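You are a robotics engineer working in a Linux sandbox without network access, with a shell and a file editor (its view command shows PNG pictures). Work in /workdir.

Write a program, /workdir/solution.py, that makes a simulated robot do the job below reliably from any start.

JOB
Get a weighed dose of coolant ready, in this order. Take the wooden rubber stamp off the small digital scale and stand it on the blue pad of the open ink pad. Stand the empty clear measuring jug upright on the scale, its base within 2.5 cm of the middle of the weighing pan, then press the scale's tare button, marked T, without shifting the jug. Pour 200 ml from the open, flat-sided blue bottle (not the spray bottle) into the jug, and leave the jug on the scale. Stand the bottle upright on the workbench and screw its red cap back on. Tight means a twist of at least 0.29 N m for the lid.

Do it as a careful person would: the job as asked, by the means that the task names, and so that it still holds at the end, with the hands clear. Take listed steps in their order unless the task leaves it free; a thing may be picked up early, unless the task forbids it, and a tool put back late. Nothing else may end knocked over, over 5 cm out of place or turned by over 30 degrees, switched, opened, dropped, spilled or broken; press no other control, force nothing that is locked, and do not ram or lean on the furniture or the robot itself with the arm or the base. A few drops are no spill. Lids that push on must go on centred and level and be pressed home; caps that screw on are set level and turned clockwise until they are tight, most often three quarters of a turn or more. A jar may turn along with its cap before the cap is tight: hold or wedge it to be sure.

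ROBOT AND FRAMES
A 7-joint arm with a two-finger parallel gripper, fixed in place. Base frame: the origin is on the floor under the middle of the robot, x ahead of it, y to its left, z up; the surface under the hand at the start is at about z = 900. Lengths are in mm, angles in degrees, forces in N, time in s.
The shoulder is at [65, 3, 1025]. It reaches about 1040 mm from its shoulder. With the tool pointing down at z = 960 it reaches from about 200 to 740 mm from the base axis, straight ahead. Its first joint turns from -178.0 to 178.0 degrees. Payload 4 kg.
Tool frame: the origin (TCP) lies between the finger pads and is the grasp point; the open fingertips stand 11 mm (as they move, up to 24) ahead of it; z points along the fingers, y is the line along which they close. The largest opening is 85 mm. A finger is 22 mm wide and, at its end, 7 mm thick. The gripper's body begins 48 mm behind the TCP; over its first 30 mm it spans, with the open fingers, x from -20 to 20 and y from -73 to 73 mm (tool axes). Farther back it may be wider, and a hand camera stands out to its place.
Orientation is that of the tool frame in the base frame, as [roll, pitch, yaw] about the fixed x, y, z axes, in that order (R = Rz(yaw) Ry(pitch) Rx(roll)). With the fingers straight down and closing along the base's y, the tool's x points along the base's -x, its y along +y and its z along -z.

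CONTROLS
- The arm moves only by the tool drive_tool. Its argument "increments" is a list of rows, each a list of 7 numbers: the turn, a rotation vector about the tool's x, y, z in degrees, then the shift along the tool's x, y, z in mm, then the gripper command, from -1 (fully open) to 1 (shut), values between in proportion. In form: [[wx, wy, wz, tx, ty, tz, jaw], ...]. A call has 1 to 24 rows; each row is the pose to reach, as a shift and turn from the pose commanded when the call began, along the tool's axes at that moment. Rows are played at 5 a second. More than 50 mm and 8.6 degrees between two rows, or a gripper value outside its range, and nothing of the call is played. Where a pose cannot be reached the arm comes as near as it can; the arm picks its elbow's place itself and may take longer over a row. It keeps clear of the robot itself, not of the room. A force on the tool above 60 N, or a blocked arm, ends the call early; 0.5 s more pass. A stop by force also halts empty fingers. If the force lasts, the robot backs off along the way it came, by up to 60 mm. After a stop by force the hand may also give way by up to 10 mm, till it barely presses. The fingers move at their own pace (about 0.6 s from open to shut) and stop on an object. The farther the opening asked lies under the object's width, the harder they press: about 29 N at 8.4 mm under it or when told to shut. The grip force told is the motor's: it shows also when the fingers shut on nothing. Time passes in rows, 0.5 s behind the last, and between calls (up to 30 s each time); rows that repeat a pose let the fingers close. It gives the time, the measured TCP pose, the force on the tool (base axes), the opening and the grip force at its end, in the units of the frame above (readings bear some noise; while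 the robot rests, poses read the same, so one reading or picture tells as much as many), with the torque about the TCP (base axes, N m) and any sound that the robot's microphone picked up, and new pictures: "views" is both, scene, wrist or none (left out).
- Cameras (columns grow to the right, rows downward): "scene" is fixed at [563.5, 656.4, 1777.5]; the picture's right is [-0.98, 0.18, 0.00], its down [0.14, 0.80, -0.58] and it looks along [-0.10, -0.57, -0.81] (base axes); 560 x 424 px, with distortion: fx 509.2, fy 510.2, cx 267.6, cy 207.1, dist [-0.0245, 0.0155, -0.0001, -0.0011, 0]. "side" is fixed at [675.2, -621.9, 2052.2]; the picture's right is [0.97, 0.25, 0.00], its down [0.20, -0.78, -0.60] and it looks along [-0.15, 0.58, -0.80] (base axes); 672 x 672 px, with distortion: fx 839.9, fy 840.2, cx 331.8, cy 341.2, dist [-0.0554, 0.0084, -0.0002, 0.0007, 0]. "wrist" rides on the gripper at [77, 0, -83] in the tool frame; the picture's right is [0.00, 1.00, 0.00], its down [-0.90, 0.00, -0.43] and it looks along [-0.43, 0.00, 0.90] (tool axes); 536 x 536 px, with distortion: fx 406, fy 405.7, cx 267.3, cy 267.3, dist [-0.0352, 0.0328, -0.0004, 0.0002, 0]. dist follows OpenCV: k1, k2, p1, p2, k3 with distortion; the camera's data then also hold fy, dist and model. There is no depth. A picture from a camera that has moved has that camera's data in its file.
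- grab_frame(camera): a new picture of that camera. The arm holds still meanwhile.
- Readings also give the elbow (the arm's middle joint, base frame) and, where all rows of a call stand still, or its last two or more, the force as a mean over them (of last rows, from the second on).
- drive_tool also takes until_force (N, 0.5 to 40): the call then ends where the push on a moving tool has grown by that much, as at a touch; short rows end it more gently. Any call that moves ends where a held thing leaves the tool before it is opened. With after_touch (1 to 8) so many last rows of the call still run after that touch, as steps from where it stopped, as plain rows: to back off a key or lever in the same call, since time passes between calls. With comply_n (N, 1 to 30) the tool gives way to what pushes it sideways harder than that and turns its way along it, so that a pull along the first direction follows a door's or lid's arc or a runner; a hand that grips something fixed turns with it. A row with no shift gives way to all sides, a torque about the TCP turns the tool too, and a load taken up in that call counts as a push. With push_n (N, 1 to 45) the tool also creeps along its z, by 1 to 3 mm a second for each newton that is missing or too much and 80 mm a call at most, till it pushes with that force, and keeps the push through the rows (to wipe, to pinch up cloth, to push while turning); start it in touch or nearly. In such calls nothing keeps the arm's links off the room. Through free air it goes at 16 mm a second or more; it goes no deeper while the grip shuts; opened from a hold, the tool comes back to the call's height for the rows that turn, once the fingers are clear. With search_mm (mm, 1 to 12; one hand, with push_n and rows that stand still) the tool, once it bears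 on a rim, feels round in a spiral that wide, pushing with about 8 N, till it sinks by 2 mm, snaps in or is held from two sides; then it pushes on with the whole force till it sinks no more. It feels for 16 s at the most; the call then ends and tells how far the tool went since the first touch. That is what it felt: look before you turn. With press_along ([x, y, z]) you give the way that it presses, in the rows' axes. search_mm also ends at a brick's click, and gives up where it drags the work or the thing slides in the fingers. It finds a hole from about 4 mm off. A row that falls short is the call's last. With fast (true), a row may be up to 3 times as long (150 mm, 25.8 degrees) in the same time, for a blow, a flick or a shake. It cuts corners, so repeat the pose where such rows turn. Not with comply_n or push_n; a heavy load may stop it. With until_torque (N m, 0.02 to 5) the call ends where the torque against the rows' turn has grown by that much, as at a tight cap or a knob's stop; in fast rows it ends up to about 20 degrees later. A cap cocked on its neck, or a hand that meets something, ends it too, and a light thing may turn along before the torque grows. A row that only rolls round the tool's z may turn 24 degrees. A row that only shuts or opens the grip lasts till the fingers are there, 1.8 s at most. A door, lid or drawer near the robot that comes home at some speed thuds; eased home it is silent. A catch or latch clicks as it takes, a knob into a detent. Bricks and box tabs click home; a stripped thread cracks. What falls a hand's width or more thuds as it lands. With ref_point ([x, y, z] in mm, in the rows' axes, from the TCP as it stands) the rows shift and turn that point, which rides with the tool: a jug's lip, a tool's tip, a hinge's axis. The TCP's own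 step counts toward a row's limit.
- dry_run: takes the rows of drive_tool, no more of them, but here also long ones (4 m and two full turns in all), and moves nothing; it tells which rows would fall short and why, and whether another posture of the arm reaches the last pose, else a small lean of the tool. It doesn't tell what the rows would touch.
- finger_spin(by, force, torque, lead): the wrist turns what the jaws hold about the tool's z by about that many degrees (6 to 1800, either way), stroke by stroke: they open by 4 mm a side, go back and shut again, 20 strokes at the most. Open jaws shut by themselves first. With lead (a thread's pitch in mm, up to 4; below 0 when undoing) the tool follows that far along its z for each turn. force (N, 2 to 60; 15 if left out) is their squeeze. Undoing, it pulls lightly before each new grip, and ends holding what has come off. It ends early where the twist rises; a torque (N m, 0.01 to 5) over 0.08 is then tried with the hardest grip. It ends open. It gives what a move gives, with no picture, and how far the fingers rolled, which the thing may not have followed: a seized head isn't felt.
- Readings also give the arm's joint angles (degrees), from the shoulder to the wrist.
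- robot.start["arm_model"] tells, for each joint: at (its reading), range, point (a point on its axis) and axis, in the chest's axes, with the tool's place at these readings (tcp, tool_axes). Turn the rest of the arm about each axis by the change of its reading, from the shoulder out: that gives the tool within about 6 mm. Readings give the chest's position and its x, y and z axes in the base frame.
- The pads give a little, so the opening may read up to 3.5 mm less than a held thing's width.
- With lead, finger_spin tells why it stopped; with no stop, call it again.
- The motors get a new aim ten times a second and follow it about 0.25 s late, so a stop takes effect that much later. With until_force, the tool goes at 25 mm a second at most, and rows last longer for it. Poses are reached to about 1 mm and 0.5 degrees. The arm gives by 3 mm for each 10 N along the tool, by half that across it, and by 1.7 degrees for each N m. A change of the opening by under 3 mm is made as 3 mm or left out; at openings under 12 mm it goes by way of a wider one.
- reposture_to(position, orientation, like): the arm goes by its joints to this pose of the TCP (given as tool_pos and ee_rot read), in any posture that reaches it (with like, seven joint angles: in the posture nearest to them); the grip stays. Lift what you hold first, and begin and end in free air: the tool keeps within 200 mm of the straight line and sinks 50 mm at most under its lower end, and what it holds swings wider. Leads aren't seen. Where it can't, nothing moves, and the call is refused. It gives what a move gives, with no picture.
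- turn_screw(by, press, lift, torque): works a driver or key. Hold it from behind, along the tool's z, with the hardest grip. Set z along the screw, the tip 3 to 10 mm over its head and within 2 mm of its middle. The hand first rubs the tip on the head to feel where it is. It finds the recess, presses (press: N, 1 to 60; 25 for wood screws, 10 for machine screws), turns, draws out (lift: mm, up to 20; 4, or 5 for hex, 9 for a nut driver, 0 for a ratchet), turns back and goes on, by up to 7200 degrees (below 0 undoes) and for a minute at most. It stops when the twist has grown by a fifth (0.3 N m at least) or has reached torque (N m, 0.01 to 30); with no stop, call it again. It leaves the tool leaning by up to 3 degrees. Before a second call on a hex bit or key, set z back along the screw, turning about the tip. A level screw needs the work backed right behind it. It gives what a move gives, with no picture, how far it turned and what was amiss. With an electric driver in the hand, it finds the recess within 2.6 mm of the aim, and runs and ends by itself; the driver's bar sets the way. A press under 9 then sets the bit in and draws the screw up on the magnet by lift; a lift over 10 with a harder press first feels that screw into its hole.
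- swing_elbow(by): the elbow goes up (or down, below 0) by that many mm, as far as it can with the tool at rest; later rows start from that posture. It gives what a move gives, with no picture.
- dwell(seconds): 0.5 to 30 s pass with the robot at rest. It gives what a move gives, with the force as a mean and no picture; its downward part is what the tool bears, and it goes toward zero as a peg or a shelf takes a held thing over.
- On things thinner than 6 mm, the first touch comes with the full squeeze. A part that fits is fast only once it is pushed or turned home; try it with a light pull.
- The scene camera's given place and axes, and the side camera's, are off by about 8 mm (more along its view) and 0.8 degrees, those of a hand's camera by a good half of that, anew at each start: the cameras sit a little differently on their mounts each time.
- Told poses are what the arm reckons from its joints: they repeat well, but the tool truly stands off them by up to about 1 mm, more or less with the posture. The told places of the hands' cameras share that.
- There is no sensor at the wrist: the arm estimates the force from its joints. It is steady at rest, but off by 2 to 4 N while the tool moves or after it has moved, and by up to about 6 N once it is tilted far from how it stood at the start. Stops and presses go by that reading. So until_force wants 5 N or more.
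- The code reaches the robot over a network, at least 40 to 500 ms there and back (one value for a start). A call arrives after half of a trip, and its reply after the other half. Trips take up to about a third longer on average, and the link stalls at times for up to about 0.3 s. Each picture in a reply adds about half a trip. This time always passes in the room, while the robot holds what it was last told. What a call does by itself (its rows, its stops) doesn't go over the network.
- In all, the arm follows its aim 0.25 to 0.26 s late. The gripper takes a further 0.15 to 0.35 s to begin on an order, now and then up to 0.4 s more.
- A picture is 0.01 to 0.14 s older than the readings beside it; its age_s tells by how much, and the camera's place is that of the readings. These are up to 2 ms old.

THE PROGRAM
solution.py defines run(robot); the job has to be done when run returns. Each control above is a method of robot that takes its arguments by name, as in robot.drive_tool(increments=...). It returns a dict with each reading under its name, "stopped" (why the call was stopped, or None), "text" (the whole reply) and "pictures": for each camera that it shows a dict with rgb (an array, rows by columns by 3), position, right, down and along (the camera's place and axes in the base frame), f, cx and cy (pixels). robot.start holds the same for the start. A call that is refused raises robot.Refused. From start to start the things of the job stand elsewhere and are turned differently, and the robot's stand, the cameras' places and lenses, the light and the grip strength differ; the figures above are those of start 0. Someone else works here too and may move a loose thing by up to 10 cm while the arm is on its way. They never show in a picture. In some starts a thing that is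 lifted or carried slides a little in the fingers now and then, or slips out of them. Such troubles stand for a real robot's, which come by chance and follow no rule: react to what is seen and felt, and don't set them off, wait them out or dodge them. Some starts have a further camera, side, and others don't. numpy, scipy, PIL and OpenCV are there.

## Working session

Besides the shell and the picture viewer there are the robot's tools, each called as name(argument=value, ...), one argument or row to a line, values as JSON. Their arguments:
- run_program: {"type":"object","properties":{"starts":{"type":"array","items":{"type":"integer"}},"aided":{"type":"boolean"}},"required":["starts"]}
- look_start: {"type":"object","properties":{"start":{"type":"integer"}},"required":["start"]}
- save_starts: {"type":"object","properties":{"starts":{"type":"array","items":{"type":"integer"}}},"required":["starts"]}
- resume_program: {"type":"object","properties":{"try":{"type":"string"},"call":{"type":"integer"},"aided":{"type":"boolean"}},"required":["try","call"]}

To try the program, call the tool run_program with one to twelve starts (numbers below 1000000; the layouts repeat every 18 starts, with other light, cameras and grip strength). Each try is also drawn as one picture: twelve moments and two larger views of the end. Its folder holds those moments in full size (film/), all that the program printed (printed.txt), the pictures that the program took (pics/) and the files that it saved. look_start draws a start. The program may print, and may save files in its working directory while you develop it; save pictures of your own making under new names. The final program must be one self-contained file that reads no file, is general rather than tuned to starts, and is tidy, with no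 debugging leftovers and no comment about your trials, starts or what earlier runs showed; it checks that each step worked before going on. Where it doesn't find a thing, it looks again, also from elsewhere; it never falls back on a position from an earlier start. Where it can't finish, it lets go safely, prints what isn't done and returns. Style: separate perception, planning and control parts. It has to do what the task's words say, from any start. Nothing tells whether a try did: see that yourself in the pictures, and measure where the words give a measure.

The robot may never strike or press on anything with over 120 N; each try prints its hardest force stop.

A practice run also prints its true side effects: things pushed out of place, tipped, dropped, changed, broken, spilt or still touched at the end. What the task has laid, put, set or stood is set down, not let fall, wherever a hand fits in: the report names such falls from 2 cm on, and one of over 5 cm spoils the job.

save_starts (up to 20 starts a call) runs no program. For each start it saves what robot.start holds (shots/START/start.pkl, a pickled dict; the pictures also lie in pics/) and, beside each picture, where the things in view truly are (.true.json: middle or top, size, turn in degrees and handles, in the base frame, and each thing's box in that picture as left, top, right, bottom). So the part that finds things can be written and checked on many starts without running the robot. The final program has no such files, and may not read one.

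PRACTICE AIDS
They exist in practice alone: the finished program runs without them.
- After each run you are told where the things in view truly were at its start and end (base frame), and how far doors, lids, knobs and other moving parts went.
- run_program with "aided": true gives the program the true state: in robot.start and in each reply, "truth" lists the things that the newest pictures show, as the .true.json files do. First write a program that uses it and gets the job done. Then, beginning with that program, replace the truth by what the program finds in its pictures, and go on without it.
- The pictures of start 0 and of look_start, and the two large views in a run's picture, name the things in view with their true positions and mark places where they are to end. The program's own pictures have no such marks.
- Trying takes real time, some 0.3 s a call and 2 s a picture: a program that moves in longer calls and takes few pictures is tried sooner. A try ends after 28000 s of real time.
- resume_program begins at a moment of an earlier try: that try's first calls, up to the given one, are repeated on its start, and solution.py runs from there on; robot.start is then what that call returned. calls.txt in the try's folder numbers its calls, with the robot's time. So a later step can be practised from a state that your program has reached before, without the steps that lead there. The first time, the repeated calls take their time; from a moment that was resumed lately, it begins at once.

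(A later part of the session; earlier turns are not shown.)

```bash
cd /workdir; sed -n 300,600p src/20_planning.py
```

```text
        trace = np.concatenate([stops[:, [i]] + shares[:, None] * (stops[:, [i + 1]] - stops[:, [i]])
                                for i in range(stops.shape[1] - 1)], 1)
        tools = self.kinematics.forward(trace)[0]
        centres = apply(tools, spheres[:, :3])
        over_clutter = (centres[..., 2] - spheres[:, 3]).min(-1) - floor
        measures = [(np.minimum(self.room(centres, spheres[:, 3], ignore), over_clutter), 2 * ROOM),
                    (self.arm_room(trace, ignore), ROOM), (self.kinematics.slack(trace), 4)]
        if upright is not None:
            tilts = np.degrees(np.arccos(np.clip(tools[..., 2, :3] @ upright, -1, 1)))
            measures += [(-tilts, -SAFE_TILT), (-tools[..., 2, 3], -OVER_ALL - 60 * self.leeway)]
        fault = 0
        for value, wanted in measures:
            for end in (0, -1):
                wanted = np.minimum(wanted, value[:, [end]] + 0.4 * norm(trace - trace[:, [end]], axis=-1))
            fault = fault + np.maximum(wanted - value - 4, 0).max(1)
        return fault

    def route(self, start, goal, spheres, ignore=(), upright=None, floor=OVER_CLUTTER):
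        """The postures by which the arm gets from one posture to another, or None.

        `spheres` enclose the hand and its load; `upright` is a direction on the tool to keep up, for
        a load that is also to be carried low.
        """
        def lifted(joints, share):
            wrist = self.kinematics.forward(joints)[1][5]
            high = self.kinematics.overview(np.clip(self.kinematics.bearing_to(wrist), -85, 85))
            return joints + share * np.append((high - joints)[:6], 0)

        def judge(vias):
            stops = np.array([[start, *pair, goal] for pair in vias])
            faults = self._route_faults(stops, spheres, ignore, upright, floor)
            return faults, 10 * faults + np.abs(np.diff(stops, axis=1)).max(2).sum(1)

        if not judge([[]])[0][0]:
            return [goal]
        vias = np.array([[lifted(start + part * (goal - start), a), lifted(goal + part * (start - goal), b)]
                         for part in (0, 0.3) for a, b in itertools.product((0.12, 0.3, 0.6, 1), repeat=2)])
        for spread in np.geomspace(16, 3, 14):
            faults, costs = judge(vias)
            if not faults.all():
                return [*vias[np.where(faults > 0, np.inf, costs).argmin()], goal]
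            best = vias[np.argsort(costs)[:4]]
            vias = np.vstack([best[:1], best.mean(0) + self.chance.normal(0, spread, (31, 2, 7))])
        return None

    def _ranked(self, costs, keys, opening, ignore, least_room=5.0):
        """The options whose key frames the hand fits into and the arm reaches, best first."""
        slack = self.kinematics.slack(self.kinematics.postures(keys)).max(-1).min(-1)
        room = np.full(len(keys), -np.inf)
        room[slack > 2] = self.sweep(keys[slack > 2], hand_spheres(opening), ignore).min(-1, initial=99)
        total = np.asarray(costs) + 1.5 * np.maximum(25 - room, 0) + 1.5 * np.maximum(15 - slack, 0)
        return [i for i in np.argsort(total + self._whim(len(keys))) if room[i] > least_room - 3 * self.leeway]

    def viewpoint(self, point, joints, distance, swing=0.0, ignore=()):
        """A posture from which the hand's camera has a free view of a point, or None."""
        heading = self.kinematics.bearing_to(point) + swing
        options = list(itertools.product(range(-80, 81, 20), (10, 22, 35, 50, 65), (1, 0.8)))
        tools = np.array([hand(heading + yaw, lean) for yaw, lean, _ in options])
        for tool, (_, _, share) in zip(tools, options):
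            tool[:3, 3] = point - apply(tool @ WRIST_CAMERA, share * distance * np.array([0, -0.12, 1]))
        costs = [0.2 * abs(yaw) + 0.4 * abs(lean - 25) + 60 * (1 - share) for yaw, lean, share in options]
        costs += np.maximum(OVER_THINGS - tools[:, 2, 3], 0)
        for i in self._ranked(costs, tools[:, None], OPEN, (), 2 * ROOM):
            sight = np.linspace(point, apply(tools[i], WRIST_CAMERA[:3, 3]), 12)[2:]
            posture = self.posture_for([tools[i]], joints)
            if posture is not None and self.room(sight, 0.0, ignore) > 15:
                return posture
        return None

    # ---- carrying

    def _way_out(self, name, grip, spheres, start):
        """Frames that bring a standing thing to where it can be lifted freely."""
        low, best = shift(z=9) @ start, (-np.inf, [])
        ignore = (name, "scale", "pad") if start[2, 3] > BENCH + 5 else (name,)
        for reach, angle in [(0, 0), *itertools.product((50, 100, 150), range(0, 360, 24))]:
            out = shift(*reach * turn("z", angle)[:3, 0]) @ low
            slide = self.sweep(fill_path([low, out], 15) @ grip, spheres, ignore)
            rise = self.sweep(fill_path([out, shift(z=70) @ out], 15) @ grip, spheres, ignore).min()
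            slack = self.kinematics.slack(self.kinematics.postures(shift(z=50) @ out @ grip)).max()
            if not reach and rise > 15 and slack > 6:
                return []
            merit = (min(rise, ROOM) + 3 * min(slide.min() - min(slide[0], ROOM), 0) + 3 * min(slack, 10)
                     + 0.5 * np.minimum(slide[:4], ROOM).mean() - 0.03 * reach)
            best = max(best, (merit, [low, out] if reach else []), key=lambda pair: pair[0])
        return best[1]

    def _ways(self, name, grip, spheres, start, end):
        """Free ways, short and low ones first, for a held thing from `start` to `end` in the air."""
        out = self._way_out(name, grip, spheres, start)
        start = out[-1] if out else start
        across = unit(np.cross(UP, end[:3, 3] - start[:3, 3]))
        choices = itertools.product((55, 110, 180, 260), (0.5, 0.25, 0.75), (0, 70, -70, 150, -150, 240, -240))
        for height, share, offset in sorted(choices, key=lambda c: 1.3 * c[0] + abs(c[2])):
            up = at_height(start, max(BENCH + height, start[2, 3] + 35))
            over = at_height(end, max(BENCH + height, end[2, 3]))
            via = at_height(shift(*offset * across) @ blend(up, over, [share])[0], max(up[2, 3], over[2, 3]))
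            straight = not offset and abs(over[2, 3] - up[2, 3]) < 35
            if straight and share != 0.5:
                continue
            way = [up] + [via] * (not straight) + [over] + [end] * bool(over[2, 3] > end[2, 3] + 1)
            rise = self.sweep(fill_path([start, up]) @ grip, spheres, (name,))
            room = self.sweep(fill_path(way) @ grip, spheres, (name,))
            if rise.min() > min(rise[0], 10) - 3 and room.min() > 5 - self.leeway and stays_clear(room, ROOM):
                yield out + way

    def carry(self, name, grip, width, start, end, joints, before, after):
        """A posture and a way for a held thing, between these keys of the tool, or None.

        With no keys before, the thing is in the hand already and the posture is `joints`.
        """
        for way in itertools.islice(self._ways(name, grip, laden_spheres(name, grip, width), start, end), 6):
            keys = [*(way @ grip), *after]
            if len(before):
                posture = self.posture_for([*before, *keys], joints, (name,))
            else:
                posture = joints if self.can_follow(joints, [start @ grip, *keys], (name,)) else None
            if posture is not None:
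                return posture, way
        return None

    def transfer(self, name, options, opening, joints, above):
        """The best plan for one of the options (cost, grip, goal) to move a thing, or None."""
        start = self.places[name]
        costs, grips, goals = (np.array(column) for column in zip(*options))
        keys = np.stack([start @ grips @ shift(z=-HOVER), start @ grips, shift(z=above) @ goals @ grips,
                         goals @ grips, goals @ grips @ shift(z=-RETREAT)], 1)
        for i in self._ranked(costs, keys, opening, (name,))[:30]:
            if self.posture_for(keys[i], joints, (name,)) is not None:
                found = self.carry(name, grips[i], WIDTHS[name], start, shift(z=above) @ goals[i],
                                   joints, keys[i, :2], keys[i, 3:])
                if found:
                    return Plan(found[0], opening, WIDTHS[name], grips[i], lead_in(grips[i]), [*found[1], goals[i]])
        return None

    # ---- the steps of the job

    def stamp_to_pad(self, joints):
        """Take the stamp by its knob, and stand it lengthwise on the pad."""
        start, options = self.places["stamp"], []
        for flip in (0, 180):
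            goal = self.places["pad"] @ standing((0, 0, PAD_HEIGHT), flip)
            for yaw, lean in itertools.product(range(0, 360, 15), (0, 12, 24, 36, 48, 60)):
                grip = shift(z=KNOB_HEIGHT) @ hand(yaw, lean) @ shift(z=-3)
                options.append((0.6 * lean + 0.1 * apart(start, goal)[1] + self._awkward(goal @ grip), grip, goal))
        return self.transfer("stamp", options, 65.0, joints, above=70.0)

    def jug_to_scale(self, joints):
        """Pinch the jug's rim clear of handle and spout; stand it with the handle off the keys."""
        start, options = self.places["jug"], []
        turns = {0, 35, -35, round(np.clip(wrap(yaw_of(start) - yaw_of(self.places["scale"])), -50, 50))}
        round_rim = (35, 45, 60, 75, 90, 105, 120, 135, 145)
        for place, facing, lean in itertools.product(round_rim, (90, -90), (0, 12, 24, 35, 47)):
            for side, handle in itertools.product((1, -1), turns):
                grip = (turn("z", side * place) @ shift(JUG_RADIUS - 2, 0, JUG_HEIGHT - 15) @ turn("y", 4)
                        @ hand(facing, lean) @ shift(z=-6))
                goal = self.places["scale"] @ standing((0, 0, PAN_HEIGHT), handle)
                cost = 0.012 * lean ** 2 + 0.2 * abs(place - 90) + 0.3 * abs(handle) + self._awkward(start @ grip)
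                options.append((cost, grip, goal))
        return self.transfer("jug", options, 42.0, joints, above=45.0)

    def bottle_to(self, goal, joints):
        """Take the bottle by its neck from above, and stand it at the goal."""
        start, options = self.places["bottle"], []
        for end, yaw, lean in itertools.product((goal, goal @ turn("z", 180)), range(0, 360, 15), (0, 12, 24)):
            grip = shift(z=NECK_HEIGHT + 5) @ hand(yaw, lean) @ shift(z=-8)
            options.append((lean + 0.1 * apart(start, end)[1] + self._awkward(start @ grip), grip, end))
        return self.transfer("bottle", options, 65.0, joints, above=35.0)

    def lift_cap(self, joints):
        """Take the cap squarely from above, and lift it."""
        start = self.places["cap"]
        grips = np.array([shift(z=CAP_GRIP) @ hand(yaw) for yaw in range(0, 360, 10)])
        keys = np.stack([start @ grips @ shift(z=-share * HOVER) for share in (1, 0.5, 0.25, 0)], 1)
        for i in self._ranked([self._awkward(tool) for tool in keys[:, 0]], keys, 58.0, ("cap",)):
            posture = self.posture_for(keys[i], joints, ("cap",))
            if posture is not None:
                return Plan(posture, 58.0, WIDTHS["cap"], grips[i], lead_in(grips[i]), [shift(z=HOVER) @ start])
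        return None

    def capping_posture(self, name="bottle"):
        """The hand upright over the neck or the cap on it, wound back for a long turn, or None."""
        point = np.append(self.places[name][:2, 3], BENCH + CAP_SEAT + CAP_GRIP + 42)
        heading = self.kinematics.bearing_to(point)
        choice = self.kinematics.postures(shift(*point) @ hand(heading + 165))
        choice = choice[self.kinematics.slack(choice) > 1]
        return choice[norm(choice - self.kinematics.overview(heading), axis=1).argmin()] if len(choice) else None

    def _awkward(self, tool):
        """A small cost for a hand that is turned with its camera toward the robot."""
        return 0.05 * abs(wrap(yaw_of(tool) - self.kinematics.bearing_to(tool[:3, 3])))

    def press(self, joints):
        """A posture, and the frame on the scale in which the shut fingers touch the tare button."""
        away = bearing(BUTTON)
        options = list(itertools.product(range(0, 360, 20), (0, 45, -45, 80, -80), (2, 7, 12, 18)))
        touches = np.array([shift(*BUTTON) @ turn("z", away + way) @ turn("y", lean) @ hand(yaw) @ shift(z=-24)
                            for yaw, way, lean in options])
        tools = self.places["scale"] @ touches
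        stops = np.array([shift(z=-JUG_HEIGHT - ROOM), shift(z=-70), np.eye(4)])
        keys = tools[:, None] @ stops
        costs = [option[2] + 2 * self._awkward(tool) for option, tool in zip(options, tools)]
        for i in self._ranked(costs, keys, 0.0, ("scale",), 12.0):
            posture = self.posture_for(keys[i], joints)
            if posture is not None:
                return Plan(posture, 0.0, 0.0, touches[i], touches[i] @ stops[:2], [])
        return None

    def _suits_capping(self, spots):
        """Whether an upright hand can work above these spots, with room for a bottle to turn."""
        tools = np.array([shift(*spot) @ shift(z=CAP_SEAT + 70) @ hand(self.kinematics.bearing_to(spot))
                          for spot in spots])
        column = spots[:, None] + np.outer([10, 70, 140], UP)
        return ((self.kinematics.slack(self.kinematics.postures(tools)).max(-1) > 6)
                & (self.room(column, 0.0, ("bottle",)) > 72 - 3 * self.leeway)
                & (norm(spots - self.places["cap"][:3, 3], axis=1) > 110 - 6 * self.leeway))

    def _pouring_postures(self):
        """The postures from which the arm can tip the bottle, each with merit, side and last tilt."""
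        for side in (1, -1):
            arc = PourArc(self.places["scale"], self.places["jug"], BODY_GRIP, side)
            for last in np.arange(LAST_TILT, 79, -3):
                tools = arc.frames(SAFE_TILT, last) @ BODY_GRIP
                traces, merits = self._traces(tools, ("bottle",))
                if len(traces) and self.sweep(tools, hand_spheres(BODY_WIDTH), ("bottle",)).min() > 10:
                    yield from ((trace[0], merit + last, side, last) for trace, merit in zip(traces, merits))
                    break

    def pours_from(self, bottles, costs):
        """Pours, best first, for those frames of the bottle at which the hand can take its body."""
        keys = np.array(bottles)[:, None] @ np.array([*BODY_LEAD, BODY_GRIP])
        pouring = list(self._pouring_postures())
        spheres = laden_spheres("bottle", BODY_GRIP, BODY_WIDTH)
        for i in self._ranked(costs, keys, OPEN, ("bottle",), 15.0)[:200]:
            lifted = shift(z=110) @ bottles[i]
            taking = zip(*self._traces([*keys[i], lifted @ BODY_GRIP], ("bottle",)))
            pairs = sorted(itertools.product(taking, pouring),
                           key=lambda pair: 0.15 * norm(pair[0][0][-1] - pair[1][0]) - pair[0][1] - pair[1][1])
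            for (trace, _), (posture, _, side, last) in pairs[:1]:
                route = self.route(trace[-1], posture, spheres, ("bottle",), BODY_GRIP[2, :3])
                if route:
                    plan = Plan(trace[0], OPEN, BODY_WIDTH, BODY_GRIP, BODY_LEAD, [lifted])
                    yield Pour(bottles[i], plan, route, side, last)

    def pour(self):
        """A pour that takes the bottle where it stands, or None."""
        bottle = self.places["bottle"]
        if not self._suits_capping(bottle[None, :3, 3])[0]:
            return None
        return next(self.pours_from([bottle, bottle @ turn("z", 180)], [0, 0]), None)

    def restand_bottle(self, are_bare, joints):
        """A plan that stands the bottle where it can be poured from and capped, or None."""
        here = self.places["bottle"]
        steps = np.arange(-400, 401, 25.0)
        spots = here[:3, 3] + [(x, y, 0) for x in steps for y in steps]
        spots = spots[are_bare(spots, 62)]
        for wobble in ring(8, 0, count=4):
            spots = spots[self._suits_capping(spots + wobble)] if len(spots) else spots
        spots = spots[np.argsort(norm(spots - here[:3, 3], axis=1))[:40 + 30 * self.leeway]]
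        goals = [standing(spot, yaw) for spot in spots for yaw in range(0, 360, 15)]
        costs = [0.04 * apart(here, goal)[0] for goal in goals]
        for pour in self.pours_from(goals, costs) if goals else ():
            plan = self.bottle_to(pour.bottle, joints)
            if plan is not None:
                return plan
        return None
```

```bash
cd /workdir; cat src/30_control.py src/35_doser.py
```

```text
# ======================================================================================
# Control
# ======================================================================================

class Setback(Exception):
    """Something went wrong that a new attempt at the step may mend."""


def need(value, trouble):
    if value is None or value is False or value is np.False_:
        raise Setback(trouble)
    return value


class Arm:
    """The robot's controls in terms of frames, with the latest readings."""

    MOST_ROWS = 24

    def __init__(self, robot, kinematics):
        self.robot, self.kinematics = robot, kinematics
        self.jaw = -1.0
        self._note(robot.start)

    def _note(self, reply):
        self.tool = shift(*reply["tool_pos"])
        self.tool[:3, :3] = Rotation.from_euler("xyz", reply["ee_rot"], degrees=True).as_matrix()
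        self.joints = np.array(reply["joint angles"], float)
        self.gap, self.squeeze = reply["finger_gap"], reply["finger_force"]
        self.force, self.moment = np.array(reply["wrist_force"]), np.array(reply["moment"])
        self.clock, self.stopped, self.text = reply["clock"], reply.get("stopped"), reply.get("text", "")
        self.pictures = dict(reply.get("pictures") or {})

    def picture(self, camera):
        """A picture that was taken since the last move."""
        if camera not in self.pictures:
            self.pictures.update(self.robot.grab_frame(camera=camera)["pictures"])
        return self.pictures[camera]

    def wait(self, seconds):
        self._note(self.robot.dwell(seconds=seconds))

    def drive(self, path, **options):
        """Play the frames of a path as the rows of one call."""
        steps = inv(self.tool) @ np.array(path)
        turns = Rotation.from_matrix(steps[:, :3, :3]).as_rotvec(degrees=True)
        self._play(np.column_stack([turns, steps[:, :3, 3]]), **options)

    def _play(self, rows, **options):
        increments = [[*map(float, row), self.jaw] for row in rows]
        self._note(self.robot.drive_tool(increments=increments, **options))

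    def move(self, *keys, pace=1.0):
        """Go through these frames along straight lines, easing in and out of each."""
        keys = list(keys)
        while keys:
            rows = []
            while keys:
                here = rows[-1] if rows else self.tool
                leg = fill_path([here, keys[0]], 31 * pace, 5.4 * pace, eased=True)[1:]
                if len(leg) > self.MOST_ROWS:
                    keys.insert(0, blend(here, keys[0], [0.5])[0])
                elif len(rows) + len(leg) > self.MOST_ROWS:
                    break
                else:
                    rows.extend(leg)
                    keys.pop(0)
            self.drive(rows)
            distance, angle = apart(self.tool, rows[-1])
            need(not self.stopped, f"the arm was stopped ({self.stopped})")
            need(distance < 10 and angle < 4, "the arm fell short of its way")

    def rise_to(self, z):
        self.move(at_height(self.tool, z))

    def glide(self, keys):
        """Go slowly through frames that lie close together, without a stop at each."""
        path = fill_path([self.tool, *keys], 16, 3.2)[1:]
        for rows in np.array_split(path, np.ceil(len(path) / self.MOST_ROWS)):
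            self.drive(rows)
            need(not self.stopped, f"the arm was stopped ({self.stopped})")

    def feel(self, key, force, mm=5.0, **options):
        """Go straight toward a frame, and tell whether the hand touched something first."""
        distance, _ = apart(self.tool, key)
        self.drive(fill_path([self.tool, key], max(mm, distance / 23.5), 5)[1:], until_force=force, **options)
        return self.stopped is not None

    def roll(self, degrees, step, **options):
        """Turn about the tool's own axis; clockwise from above for a hand that points down."""
        angles = np.linspace(0, degrees, 1 + int(np.clip(np.ceil(abs(degrees) / step), 1, self.MOST_ROWS)))[1:]
        self._play([[0, 0, angle, 0, 0, 0] for angle in angles], **options)

    def hold_still(self, rows, **options):
        self._play(np.zeros((rows, 6)), **options)

    def grip(self, opening):
        jaw = float(1 - 2 * opening / OPEN)
        if jaw != self.jaw:
            self.jaw = jaw
            self.hold_still(2)

    def repose(self, joints):
        """Go to a posture along a straight line in the joints."""
        count = max(1, int(np.ceil(np.abs(joints - self.joints)[:6].max() / 60)))
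        for posture in np.linspace(self.joints, joints, count + 1)[1:]:
            tool = self.kinematics.forward(posture)[0]
            angles = Rotation.from_matrix(tool[:3, :3]).as_euler("xyz", degrees=True)
            try:
                self._note(self.robot.reposture_to(position=tool[:3, 3].tolist(), orientation=angles.tolist(),
                                                   like=posture.tolist()))
            except self.robot.Refused:
                self.move(*self.kinematics.forward(np.linspace(self.joints, posture, 5)[1:])[0])
            need(not self.stopped, f"the arm was stopped ({self.stopped})")
            need(np.abs(self.joints - posture)[3:].max() < 60, "the arm took another posture than planned")



class Doser:
    """Tips the held bottle until the scale shows the dose. A ml of the coolant weighs a gram."""

    DOSE, SHORTFALL = 200, 5
    GRAMS_PER_DEGREE = 60.0     # well over what a further degree lets out, so that steps stay short
    FORESIGHT = 4.0             # for how long a stream is counted on to go on by itself
    AFTERFLOW = 0.6             # for how long the reading goes on rising, once the bottle is told back

    SETTLING = 0.025            # the share by which the scale overstates liquid that still moves

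    def __init__(self, arm, arc, last_tilt, weigh, grams):
        self.arm, self.arc, self.last_tilt, self.weigh = arm, arc, last_tilt, weigh
        self.tilt = SAFE_TILT
        self.grams = grams

    def swing_to(self, tilt):
        frames = self.arc.frames(self.tilt, tilt)[1:]
        self.tilt = max(self.tilt, tilt)
        self.arm.glide(frames @ BODY_GRIP)
        self.tilt = tilt

    def _tip(self, step):
        """Tip by a small step or, if it is very small, keep still; then read the scale."""
        if abs(step) < 0.12:
            self.arm.hold_still(1, views="wrist")
        else:
            self.tilt = min(self.tilt + step, self.last_tilt)
            path = fill_path([self.arm.tool, self.arc.frame(self.tilt) @ BODY_GRIP], 30, 5.5)
            self.arm.drive(path[1:], views="wrist")
        need(not self.arm.stopped, f"the arm was stopped ({self.arm.stopped})")
        need(abs(self.arm.gap - BODY_WIDTH) < 4.5, "the bottle has slipped")
        self.grams = need(self.weigh(range(self.grams - 10, self.grams + 100)), "the scale cannot be read")

    def _stream(self):
        """Keep up a stream that thins toward the end."""
        rate, stalls = 0.0, 0
        goal = self.DOSE + self.SETTLING * (self.DOSE - self.grams)
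        while self.grams + self.AFTERFLOW * rate < goal - 2:
            grams, clock = self.grams, self.arm.clock
            step = (goal - grams - self.FORESIGHT * rate) / self.GRAMS_PER_DEGREE
            if step < -0.5:
                self._tip(3 * step)
            else:
                self._tip(np.clip(step, 0, 0.7) if rate > 2 else np.clip(step, 0.18, 1.5))
            rate = max(self.grams - grams, 0) / (self.arm.clock - clock)
            stalls += self.tilt >= self.last_tilt and not rate
            need(stalls < 5, "no more comes out of the bottle")

    def pour(self):
        """Pour, let the reading settle, and top up if need be."""
        for _ in range(4):
            self._tip(0)
            self._stream()
            for step in (-5, -5, 0, 0):
                self._tip(step)
            if self.grams >= self.DOSE - self.SHORTFALL:
                return self.grams
            self._tip(9)
        raise Setback("the dose is still short")
```

```bash
cd /workdir; cat src/40_job.py
```

```text
class Handler:
    """Looks for things and handles them, keeping track of where they are and of the way back."""

    LOOSE = ("scale", "pad", "stamp", "jug", "bottle", "cap")

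    def __init__(self, robot):
        self.kinematics = Kinematics(robot.start["chest position"])
        self.arm = Arm(robot, self.kinematics)
        self.eyes = Eyes()
        self.cameras = [name for name in ("wrist", "side", "scene") if name in robot.start["pictures"]]
        self.places = {}            # the frame of each thing, as last seen
        self.doubtful = set()       # things that may not be there any more
        self.vouched = set()        # things that were doubted, but had not moved
        self.planner = Planner(self.kinematics, self.places)
        self.held = None            # the name of the thing in the hand, and the plan that took it
        self.grams = 0              # the scale's last reading
        self.way_back = []          # actions that, last one first, put things back and free the hand

    # ---- moving

    def travel(self, posture):
        spheres, ignore = hand_spheres(self.arm.gap), ()
        if self.held:
            name, plan = self.held
            spheres, ignore = laden_spheres(name, plan.grip, plan.width), (name,)
        all_known = self.places.keys() - self.doubtful >= set(self.LOOSE)
        floor = OVER_CLUTTER if all_known else OVER_THINGS if self.places else OVER_ALL
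        route = self.planner.route(self.arm.joints, posture, spheres, ignore, floor=floor)
        self.follow(need(route, "the arm has no free way"))

    def follow(self, route):
        for stop in route:
            if self.held:
                self.way_back.append(partial(self.arm.repose, self.arm.joints))
            self.arm.repose(stop)
            self.check_hold()

    def advance(self, *keys, pace=0.8):
        for key in keys:
            self.mark(pace)
            self.arm.move(key, pace=pace)
            self.check_hold()

    def mark(self, pace=1.0):
        self.way_back.append(partial(self.arm.move, self.arm.tool, pace=pace))

    def go_back(self):
        while self.way_back:
            self.way_back.pop()()
            self.check_hold()

    # ---- looking

    def look(self):
        load = []
        if self.held:
            name, plan = self.held
            load = [apply(inv(plan.grip), part * [1.15, 1.15, 1.03]) for part in LOOKS[name].body if name != "jug"]
        return self.eyes.hand_view(self.arm.picture("wrist"), self.arm.gap, load)

    def look_round(self):
        """Pictures of the whole bench from above."""
        headings = np.linspace(-68, 60, 5)
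        reach = min(6 * self.planner.leeway, 12) * self.planner.chance.uniform(-0.5, 1)
        here = self.kinematics.bearing_to(self.arm.tool[:3, 3])
        self.travel(self.kinematics.overview(np.clip(here, headings[0], headings[-1])))
        self.arm.grip(OPEN)
        pictures = []
        for heading in headings[::-1] if here > 0 else headings:
            self.arm.repose(self.kinematics.overview(heading, reach))
            pictures.append(self.arm.picture("wrist"))
        return pictures

    def visit(self, name, frame, distance, swing):
        """Bring the hand's camera to a view of a thing at this frame, if there is such a view."""
        point = apply(frame, LOOKS[name].probes.mean(0) / 2)
        posture = self.planner.viewpoint(point, self.arm.joints, distance, swing, (name, "stamp", "scale"))
        if posture is not None:
            self.travel(posture)
            self.arm.grip(OPEN)

    def standing_loose(self):
        """The loose things that are not in the hand. A capped bottle goes by its cap."""
        apart_from = [self.held and self.held[0], cap_is_on_neck(self.places) and "bottle"]
        return [name for name in self.LOOSE if name not in apart_from]

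    def confirm(self, *names, slack=12.0):
        """Check in a new picture that these things are still in their places, and note just where."""
        view = self.look()
        others = [name for name in self.standing_loose() if name not in names]
        for name in [*names, *others]:
            old = self.places[name]
            found = self.eyes.fit(name, [view], old)
            if name in self.vouched and found is None:
                continue
            if name in others:
                if found is None and view.covers(old) and self.eyes.has_moved(name, view, self.places):
                    self.doubtful.add(name)
            elif found is None or apart(found, old)[0] > slack:
                self.doubtful.add(name)
            else:
                self.places[name] = found
        self.settle_doubts()

    def settle_doubts(self):
        need(not self.doubtful, f"not where it was: the {', the '.join(sorted(self.doubtful))}")

    def outlooks(self, name):
        """Where a lost thing may be, and from which side to look: first about its old place."""
        if name in self.places:
            yield from ((self.places[name], swing) for swing in (0, 50, -50))
        views = [self.eyes.hand_view(picture, OPEN) for picture in self.look_round()]
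        yield from itertools.product(self.eyes.hunches(name, views, self.places)[:3], (-25, 25))

    def locate(self, name):
        """Look for a thing until it is found."""
        for frame, swing in self.outlooks(name):
            self.visit(name, frame, 440, swing)
            found = self.eyes.find(name, [self.look()], self.places, frame[:3, 3], 180)
            if found is not None:
                unmoved = name in self.places and apart(found, self.places[name])[0] < 6
                (self.vouched.add if unmoved else self.vouched.discard)(name)
                self.doubtful.discard(name)
                self.places[name] = found
                return
        raise Setback(f"the {name} is not to be seen")

    def weigh(self, likely=range(1000)):
        """The scale's reading, by the first camera that shows a likely one, or None."""
        for camera in self.cameras:
            if camera == "wrist":
                grams = Display.read(self.look(), self.places["scale"], 10)
            else:
                grams = Display.read(View(self.arm.picture(camera)), self.places["scale"], 36)
            if grams in likely:
                self.grams = grams
                return grams
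        return None

    # ---- handling

    def come_up(self, plan, name, *beside):
        """Bring the hand before a thing, looking at two stops that all is still in its place."""
        self.arm.grip(plan.opening)
        self.travel(plan.posture)
        self.confirm(name, *beside)
        self.advance(self.places[name] @ plan.lead[1], pace=1.0)
        self.confirm(name, *beside)

    def check_hold(self):
        if self.held:
            name, plan = self.held
            need(abs(self.arm.gap - plan.width) < 4.2, f"the {name} is not in the fingers as it should be")

    def take(self, name, plan):
        """Grasp a thing and lift it to the first frame of its way."""
        self.come_up(plan, name)
        self.vouched.discard(name)
        self.doubtful.add(name)
        for key in [*plan.lead[2:], plan.grip]:
            self.mark()
            need(not self.arm.feel(self.places[name] @ key, 9), f"the hand met something at the {name}")
        self.doubtful.discard(name)
        self.arm.grip(0)
        self.held = name, plan
        self.way_back.append(partial(self.set_down, self.arm.tool))
        self.check_hold()
        self.arm.move(shift(*self.arm.tool[:2, 3] - (plan.way[0] @ plan.grip)[:2, 3]) @ plan.way[0] @ plan.grip, pace=0.6)
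        self.check_hold()

    def set_down(self, tool):
        """Lower the held thing till it stands, with the tool about at this frame, and let go."""
        height = self.arm.tool[2, 3] - tool[2, 3]
        if height > 3:
            self.arm.move(shift(z=min(36, height)) @ tool, pace=0.8)
            for force in (5, 7):
                self.arm.feel(shift(z=-14) @ tool, force, 2.5)
                if self.arm.tool[2, 3] < tool[2, 3] + 9:
                    break
        self.release()

    def release(self):
        self.arm.grip(self.held[1].opening)
        self.held = None

    def withdraw(self, distance=RETREAT):
        self.way_back = []
        self.arm.move(self.arm.tool @ shift(z=-distance))

    def transfer(self, name, plan, onto=None):
        """Move a thing by a plan, and see where it stands then."""
        self.take(name, plan)
        self.advance(*(plan.way[1:-1] @ plan.grip))
        goal = plan.way[-1]
        if onto:
            on_it = inv(self.places[onto]) @ goal
            self.confirm(onto)
            goal = self.places[onto] @ on_it
        self.mark()
        self.set_down(goal @ plan.grip)
        self.places[name] = goal
        self.withdraw()
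        self.confirm(name)

    def recover(self):
        """Put back what is held, and bring the hand into the open."""
        while self.way_back:
            try:
                if self.held:
                    name, plan = self.held
                    self.doubtful.add(name)
                    self.arm.wait(0.5)
                    if self.arm.gap < plan.width / 2:
                        self.places[name] = standing(ground(self.places, [self.arm.tool[:3, 3]])[0], 0)
                        self.held, self.way_back = None, [partial(self.arm.rise_to, self.arm.tool[2, 3] + 60)]
                self.go_back()
            except Exception as setback:
                print(f"While backing off: {setback}.")


class Job(Handler):
    """The steps of the job. Each looks before it acts, checks its result and can be done anew."""

    def __init__(self, robot):
        super().__init__(robot)
        self.surveyed = self.tared = self.dosed = self.tight = self.inspected = False
        self.first_places = {}

    def open_steps(self):
        """The steps that remain, in their order, each with its purpose."""
        steps = [(self.surveyed, self.survey, "find the things"),
                 (self.surveyed and stamp_is_on_pad(self.places), self.move_stamp, "stand the stamp on the ink pad"),
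                 (self.surveyed and jug_is_on_pan(self.places), self.move_jug, "stand the jug on the scale"),
                 (self.tared, self.tare, "tare the scale"),
                 (self.dosed, self.pour, "pour the dose and stand the bottle on the bench"),
                 (self.surveyed and cap_is_on_neck(self.places), self.put_cap_on, "screw the cap on"),
                 (self.tight, self.tighten_cap, "tighten the cap"),
                 (self.inspected, self.inspect, "check the result")]
        return [(step, purpose) for done, step, purpose in steps if not done]

    def survey(self):
        pictures = self.look_round()
        self.eyes.calibrate(pictures)
        self.places.update(self.eyes.find_all())
        scale = need(self.places.get("scale"), "the scale is not to be seen")
        for offset, distance, swing in (((-40, 400), 480, 0), ((260, 80), 480, 0), ((), 400, -55), ((), 400, 55)):
            self.visit("scale", scale @ shift(*offset), distance, swing)
            pictures.append(self.arm.picture("wrist"))
        need(self.eyes.calibrate(pictures), "the hand's camera cannot be calibrated")
        self.places.update(self.eyes.find_all())
        for name in self.LOOSE:
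            if name not in self.places:
                self.locate(name)
        self.first_places = dict(self.places)
        self.surveyed = True

    def move_stamp(self):
        self.transfer("stamp", need(self.planner.stamp_to_pad(self.arm.joints), "the pad is out of reach"), "pad")
        need(stamp_is_on_pad(self.places), "the stamp is not squarely on the pad")

    def move_jug(self):
        self.transfer("jug", need(self.planner.jug_to_scale(self.arm.joints), "the jug is out of reach"), "scale")
        self.tared = self.tared and self.grams > 2
        need(jug_is_on_pan(self.places), "the jug is not in the middle of the pan")

    def tare(self):
        plan = need(self.planner.press(self.arm.joints), "the tare button is out of reach")
        self.come_up(plan, "scale", "jug")
        self.mark()
        pressed = self.places["scale"] @ plan.grip @ shift(z=9)
        need(not self.arm.feel(pressed @ shift(z=-25), 9), "the hand met something over the button")
        need(self.arm.feel(pressed, 7 + 2 * self.planner.leeway, 2.5), "the fingers missed the button")
        self.go_back()
        self.arm.grip(OPEN)
        self.confirm("jug")
        need(self.weigh(range(2)), "the scale does not show zero")
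        self.tared = True

    def restand_bottle(self):
        known = [self.first_places[name][:3, 3] for name in ("bottle", "jug")]
        plan = self.planner.restand_bottle(partial(self.eyes.bench.bare, known=known), self.arm.joints)
        self.transfer("bottle", need(plan, "there is no room to take the bottle"))

    def pour(self):
        pour = self.planner.pour()
        if pour is None:
            self.restand_bottle()
            pour = need(self.planner.pour(), "there is no room to take the bottle")
        self.places["bottle"] = pour.bottle
        self.take("bottle", pour.plan)
        self.follow(pour.route)
        arc = PourArc(self.places["scale"], self.places["jug"], BODY_GRIP, pour.side)
        doser = Doser(self.arm, arc, pour.last_tilt, self.weigh, self.grams)
        self.way_back.append(partial(doser.swing_to, SAFE_TILT))
        for tilt in (SAFE_TILT, FIRST_TILT):
            doser.swing_to(tilt)
            self.watch_jug()
        print(f"The scale shows {doser.pour()} g.")
        self.dosed = True
        self.go_back()
        self.confirm("bottle")

    def watch_jug(self):
        """The held bottle hides the jug from the hand's camera, so the fixed ones must check on it."""
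        pictures = [] if "jug" in self.vouched else [self.arm.picture(camera) for camera in self.cameras[1:]]
        if any(self.eyes.jug_has_moved(picture, self.places) for picture in pictures):
            self.doubtful.add("jug")
        self.settle_doubts()

    def put_cap_on(self):
        if self.planner.capping_posture() is None:
            self.restand_bottle()
        self.take("cap", need(self.planner.lift_cap(self.arm.joints), "the cap is out of reach"))
        self.travel(need(self.planner.capping_posture(), "the neck is out of reach"))
        self.confirm("bottle")
        above = self.arm.tool[2, 3]
        self.seat_cap()
        self.held, self.places["cap"] = None, self.places["bottle"] @ shift(z=CAP_HOME)
        self.way_back = [partial(self.arm.rise_to, above), partial(self.arm.grip, OPEN)]
        self.twist(min(self.arm.joints[6] - self.kinematics.LOW[6], 275), 14, min(0.7 * self.arm.squeeze, 25), 2 * TIGHT)
        self.go_back()
        self.confirm("cap")

    def seat_cap(self):
        """Set the held cap on the neck, dabbing round the aim in a spiral till it sinks."""
        cap = self.eyes.held_cap(self.arm.picture("wrist"), self.arm.gap, self.held[1].grip)
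        seat = shift(*apply(self.places["bottle"], (0, 0, CAP_SEAT)) - cap[:3, 3]) @ self.arm.tool
        self.mark()
        for dab in range(45):
            aim = shift(*0.75 * np.sqrt(dab) * turn("z", 137.5 * dab)[:3, 0]) @ seat
            self.arm.move(shift(z=21) @ aim, pace=0.6)
            need(self.arm.feel(shift(z=-10) @ aim, 6, 2.0), "the cap missed the neck")
            self.check_hold()
            if self.arm.tool[2, 3] < seat[2, 3] + 6:
                return
        raise Setback("the cap does not go onto the neck")

    def twist(self, degrees, step, push, torque):
        """Turn clockwise under a push, and tell whether the twist grew to this torque."""
        self.arm.hold_still(4, push_n=float(push))
        self.arm.roll(degrees, step, push_n=float(push), until_torque=torque)
        reached = "torque" in (self.arm.stopped or "")
        self.arm.hold_still(3, push_n=2)
        return reached

    def tighten_cap(self):
        """Twist the cap by its top, where a hard push holds the bottle fast on the bench.

        The arm's sense of torque is rough, so it must feel the cap tight in three strokes running.
        """
        firm_strokes = 0
        for stroke in range(12):
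            if stroke % 4 == 0:
                self.travel(need(self.planner.capping_posture("cap"), "the cap is out of reach"))
            self.confirm("cap")
            touch = shift(*self.places["cap"][:3, 3]) @ shift(z=CAP_HEIGHT + 24) @ hand(yaw_of(self.arm.tool))
            self.way_back = [partial(self.arm.rise_to, self.arm.tool[2, 3]), partial(self.arm.grip, OPEN)]
            self.arm.grip(21)
            self.arm.move(shift(z=16) @ touch, pace=0.6)
            need(self.arm.feel(shift(z=-8) @ touch, 6, 2.0), "the fingers missed the cap")
            firm_strokes = firm_strokes + 1 if self.twist(50, 4, 45, TIGHT + 0.1) else 0
            self.go_back()
            if firm_strokes == 3:
                self.confirm("cap")
                self.tight = True
                return
        raise Setback("the cap does not get tight")

    def inspect(self):
        views = [self.eyes.hand_view(picture, OPEN) for picture in self.look_round()]
        for name in self.standing_loose():
            found = self.eyes.fit(name, views, self.places[name])
            if name not in self.vouched and (found is None or apart(found, self.places[name])[0] > 9):
                self.doubtful.add(name)
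        self.settle_doubts()
        self.inspected = True

    def work(self):
        """Do the open steps, beginning anew after a setback, and return those that remain."""
        setbacks = Counter()
        while self.open_steps() and max(setbacks.values(), default=0) < 6:
            try:
                for name in filter(self.doubtful.__contains__, self.LOOSE):
                    self.locate(name)
                self.open_steps()[0][0]()
                self.vouched.clear()
                self.planner.leeway = 0
            except Exception as setback:
                print(f"Setback: {setback}.")
                purpose = self.open_steps()[0][1]
                self.planner.leeway = setbacks[purpose]
                setbacks[purpose] += 1
                self.recover()
        return self.open_steps()


def stamp_is_on_pad(places):
    foot = apply(inv(places["pad"]) @ places["stamp"], slab(62, 32, 1, 0))
    return bool((np.abs(foot[:, :2]) < (47, 28)).all())


def jug_is_on_pan(places):
    return bool(norm((places["jug"] - places["scale"])[:2, 3]) < 15)


def cap_is_on_neck(places):
    return bool(places["cap"][2, 3] > BENCH + CAP_HOME / 2)


def run(robot):
    for _, purpose in Job(robot).work():
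        print(f"Not done: {purpose}.")
```

```bash
cd /workdir; cat dev/build.sh dev/rec.py dev/watch.py tmp/t14.py dev/logs.py
```

```text
#!/bin/bash
# usage: build.sh [dev parts...]
cd /workdir; cat src/*.py > solution.py
for p in "$@"; do cat dev/$p.py >> solution.py; done
python -m py_compile solution.py && wc -l solution.py; rm -rf __pycache__


# ---------------------------------------------------------------- dev recorder
import pickle as _pk, sys as _sys, time as _time, traceback as _tb
np.set_printoptions(precision=1, suppress=True, linewidth=200)
class Rec:
    def __init__(s, robot):
        s.r = robot; s.start = robot.start; s.Refused = robot.Refused; s.log = []; s.T = {}; s.last = robot.start; s.f = open('trace.txt', 'w')
        s.note('start', {}, robot.start)
    def note(s, name, kw, rep):
        t = rep.get('truth')
        if t:
            for x in (t['things'] if isinstance(t, dict) else t): s.T[x['name']] = x
        if 'tool_pos' in rep: s.last = rep
        fr = _sys._getframe(); st = []
        while fr: st.append(fr.f_code.co_name); fr = fr.f_back
        st = [x for x in st[2:][::-1] if x[0] not in '<_' and x not in ('run', 'main', 'attempt', 'picture', 'work')]
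        e = dict(name=name, where='/'.join(st), kw=kw, T=dict(s.T), rep={k: v for k, v in s.last.items() if k not in ('pictures', 'truth')}, taken=rep.get('taken'))
        e['pics'] = {c: {**p, 'rgb': cv2.imencode('.png', p['rgb'], [cv2.IMWRITE_PNG_COMPRESSION, 0])[1]} for c, p in (rep.get('pictures') or {}).items()}
        J = globals().get('JOB')
        if J is not None and hasattr(J, 'places'): e['places'] = dict(J.places)
        s.log.append(e)
        r = s.last
        if name == 'grab_frame': line = '      picture ' + kw['camera']
        else:
            extra = [l[:150] for l in rep.get('text', '').split('\n') if l.split(':')[0] not in ('clock', 'tool_pos', 'ee_rot', 'wrist_force', 'moment', 'finger_gap', 'finger_force', 'joint angles', 'elbow', 'chest position', 'chest axes', 'mean force') and not l.startswith('joints allow')]
            line = f"{r['clock']:.1f} {name[:6]} p{r['tool_pos']} F{r['wrist_force']} Mz{r['moment'][2]} gap {r['finger_gap']}/{r['finger_force']} q{[round(x) for x in r['joint angles']]} {extra or ''}"
        if 'like' in kw: line += ' miss %.0f' % np.abs(np.subtract(kw['like'], r['joint angles'])).max()
        print(len(s.log) - 1, e['where'], line, file=s.f, flush=True)
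    def __getattr__(s, name):
        f = getattr(s.r, name)
        def call(**kw):
            try: rep = f(**kw)
            except s.Refused as x:
                print('REFUSED', name, x, np.round(kw.get('like',0)), file=s.f, flush=True); raise
            s.note(name, kw, rep); return rep
        return call
_init = Job.__init__
def _new_init(self, robot):
    global JOB
    JOB = self; _init(self, robot)
Job.__init__ = _new_init
_run = run
def run(robot):
    global REC
    REC = Rec(robot); t = _time.time()
    try: globals().get('dev_run', _run)(REC)
    except Exception: _tb.print_exc(file=_sys.stdout)
    finally:
        _pk.dump(REC.log, open('log.pkl', 'wb')); print('calls', len(REC.log), 'pictures', sum(len(e['pics']) for e in REC.log), 'clock', REC.last['clock'], 'real', round(_time.time() - t), 'cpu', round(_time.process_time()))


# ---------------------------------------------------------------- dev: compare with the truth, log extras
_N=dict(stamp='rubber stamp',jug='measuring jug',bottle='coolant bottle',cap='lid',pad='ink',scale='bench scale pan')
def _true(name):
    t=REC.T.get(_N[name])
    if t is None: return np.full(3,np.nan)
    if 'top' in t: return np.array([*t['top'][:2],900.])
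    p=np.array([*t['centre'][:2],t['foot_top_z'][0]])
    return p-14*turn('z',t.get('yaw',0))[:3,0] if name=='jug' else p
def _say(*a): print('   ',round(REC.last['clock']),*a); print('##',*a,file=REC.f)
def _wrap(cls,name):
    def deco(f):
        old=getattr(cls,name)
        def _w(self,*a,**k): return f(self,lambda:old(self,*a,**k),*a)
        setattr(cls,name,_w)
    return deco
@_wrap(Job,'survey')
def _(self,go):
    go(); _say('survey',{n:round(float(norm(f[:3,3]-_true(n))),1) if n in _N else apply(inv(self.places['scale']),f[:3,3])[:2].round().tolist() for n,f in self.places.items()},'mount',self.eyes.mount[:3,3])
@_wrap(Handler,'confirm')
def _(self,go,*names):
    try: go()
    finally: print('## confirm',{n:round(float(norm(self.places[n][:3,3]-_true(n))),1) for n in {*names,*self.doubtful}},self.doubtful or '',file=REC.f)
@_wrap(Handler,'locate')
def _(self,go,name):
    old=self.places.get(name,np.eye(4))
    try: go()
    finally: new=self.places.get(name,np.eye(4)); _say('locate',name,'moved',round(apart(old,new)[0]),'error',new[:3,3]-_true(name),'tilt',REC.T.get(_N[name],{}).get('tilt'))
@_wrap(Doser,'_tip')
def _(self,go,tilt):
    n=len(REC.log)
    try: go()
    finally: _D.append(f"{self.arm.clock%100:.1f}:{self.tilt:.1f}({REC.T.get('coolant bottle',{}).get('tilt','')})={self.grams}"+'*'*(len(REC.log)-n-1))
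@_wrap(Doser,'pour')
def _(self,go):
    global _D; _D=[]
    try: return go()
    finally: print('##',*_D,file=REC.f); _say('squeeze',self.arm.squeeze,'onset',next((d[5:] for d in _D if d.rstrip('*')[-2:]!='=0'),None),'last',*[d.split('=')[1] for d in _D[-7:]],'fallbacks',sum('*' in d for d in _D),'of',len(_D))

def _rel(job):
    job.arm.picture('wrist'); return (REC.T['lid']['yaw']-REC.T['coolant bottle']['yaw']) if 'lid' in REC.T else 0
_TW=[]
@_wrap(Job,'twist')
def _(self,go,*a):
    r=_rel(self) if not _TW else _TW[0]
    if not _TW: _TW.append(r)
    q=self.arm.joints[6]; ok=go(); _TW.append(f"{(r-_rel(self))%360:.0f}{'+' if ok else '-'}({q-self.arm.joints[6]:.0f})"); return ok
@_wrap(Job,'tighten_cap')
def _(self,go):
    try: go()
    finally: _say('dabs',sum('seat_cap/feel' in e['where'] for e in REC.log),'turns',*_TW[1:])
import sys,time; sys.path.insert(0,'/workdir/dev')
from logs import *
ns=lib(); globals().update({k:v for k,v in ns.items() if k not in('load',)}); np.set_printoptions(precision=1)
for r in sys.argv[1:]:
    L=load(r); ey=Eyes(); pics=[pic(e) for i,e in enumerate(L[:80]) if ('survey' in e['where'] and 'wrist' in e['pics'])][:5]
    P=full([e for e in L if 'survey' in e['where']][-1]['T'],ns); t=time.time()
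    ok=ey.calibrate(pics); Q=ey.find_all({})
    print(r,ok,ey.mount[:3,3],{n:round(apart(Q[n],P[n])[0]) if n in Q else None for n in P},'hunch',[round(apart(h,P['jug'])[0]) for h in ey.hunches('jug',ey.overviews,Q)],round(time.time()-t))
import pickle,cv2,sys,glob,numpy as np
sys.path.insert(0,'/workdir/dev')
from world import *
np.set_printoptions(precision=1,suppress=True,linewidth=200)
def load(run):
    L=pickle.load(open(f'/workdir/runs/{run}/log.pkl','rb')); return L
def pic(e,c='wrist'):
    p=dict(e['pics'][c]); p['rgb']=cv2.imdecode(p['rgb'],1); return p
def save(name,rgb): cv2.imwrite(f'/workdir/tmp/{name}.png',np.ascontiguousarray(rgb[...,::-1]))
def montage(name,ims,cols,w,labels=None):
    t=[]
    for i,im in enumerate(ims):
        im=cv2.resize(im,(w,int(w*ims[0].shape[0]/ims[0].shape[1])),interpolation=cv2.INTER_AREA if w<im.shape[1] else cv2.INTER_CUBIC)
        if im.ndim==2: im=np.dstack([im]*3)
        im=np.ascontiguousarray(im)
        if labels: cv2.putText(im,str(labels[i]),(2,12),0,.42,(255,255,0),1)
        t.append(im)
    t+=[t[0]*0]*(-len(t)%cols)
    save(name,np.vstack([np.hstack(t[i:i+cols]) for i in range(0,len(t),cols)]))
def project(p,pts):
    R=np.array([p['right'],p['down'],p['along']]); K=np.array([[p['f'],0,p['cx']],[0,p['fy'],p['cy']],[0,0,1]])
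    q=(np.atleast_2d(pts)-p['position'])@R.T
    return cv2.projectPoints(q,np.zeros(3),np.zeros(3),K,np.array(p['dist']))[0][:,0]
```

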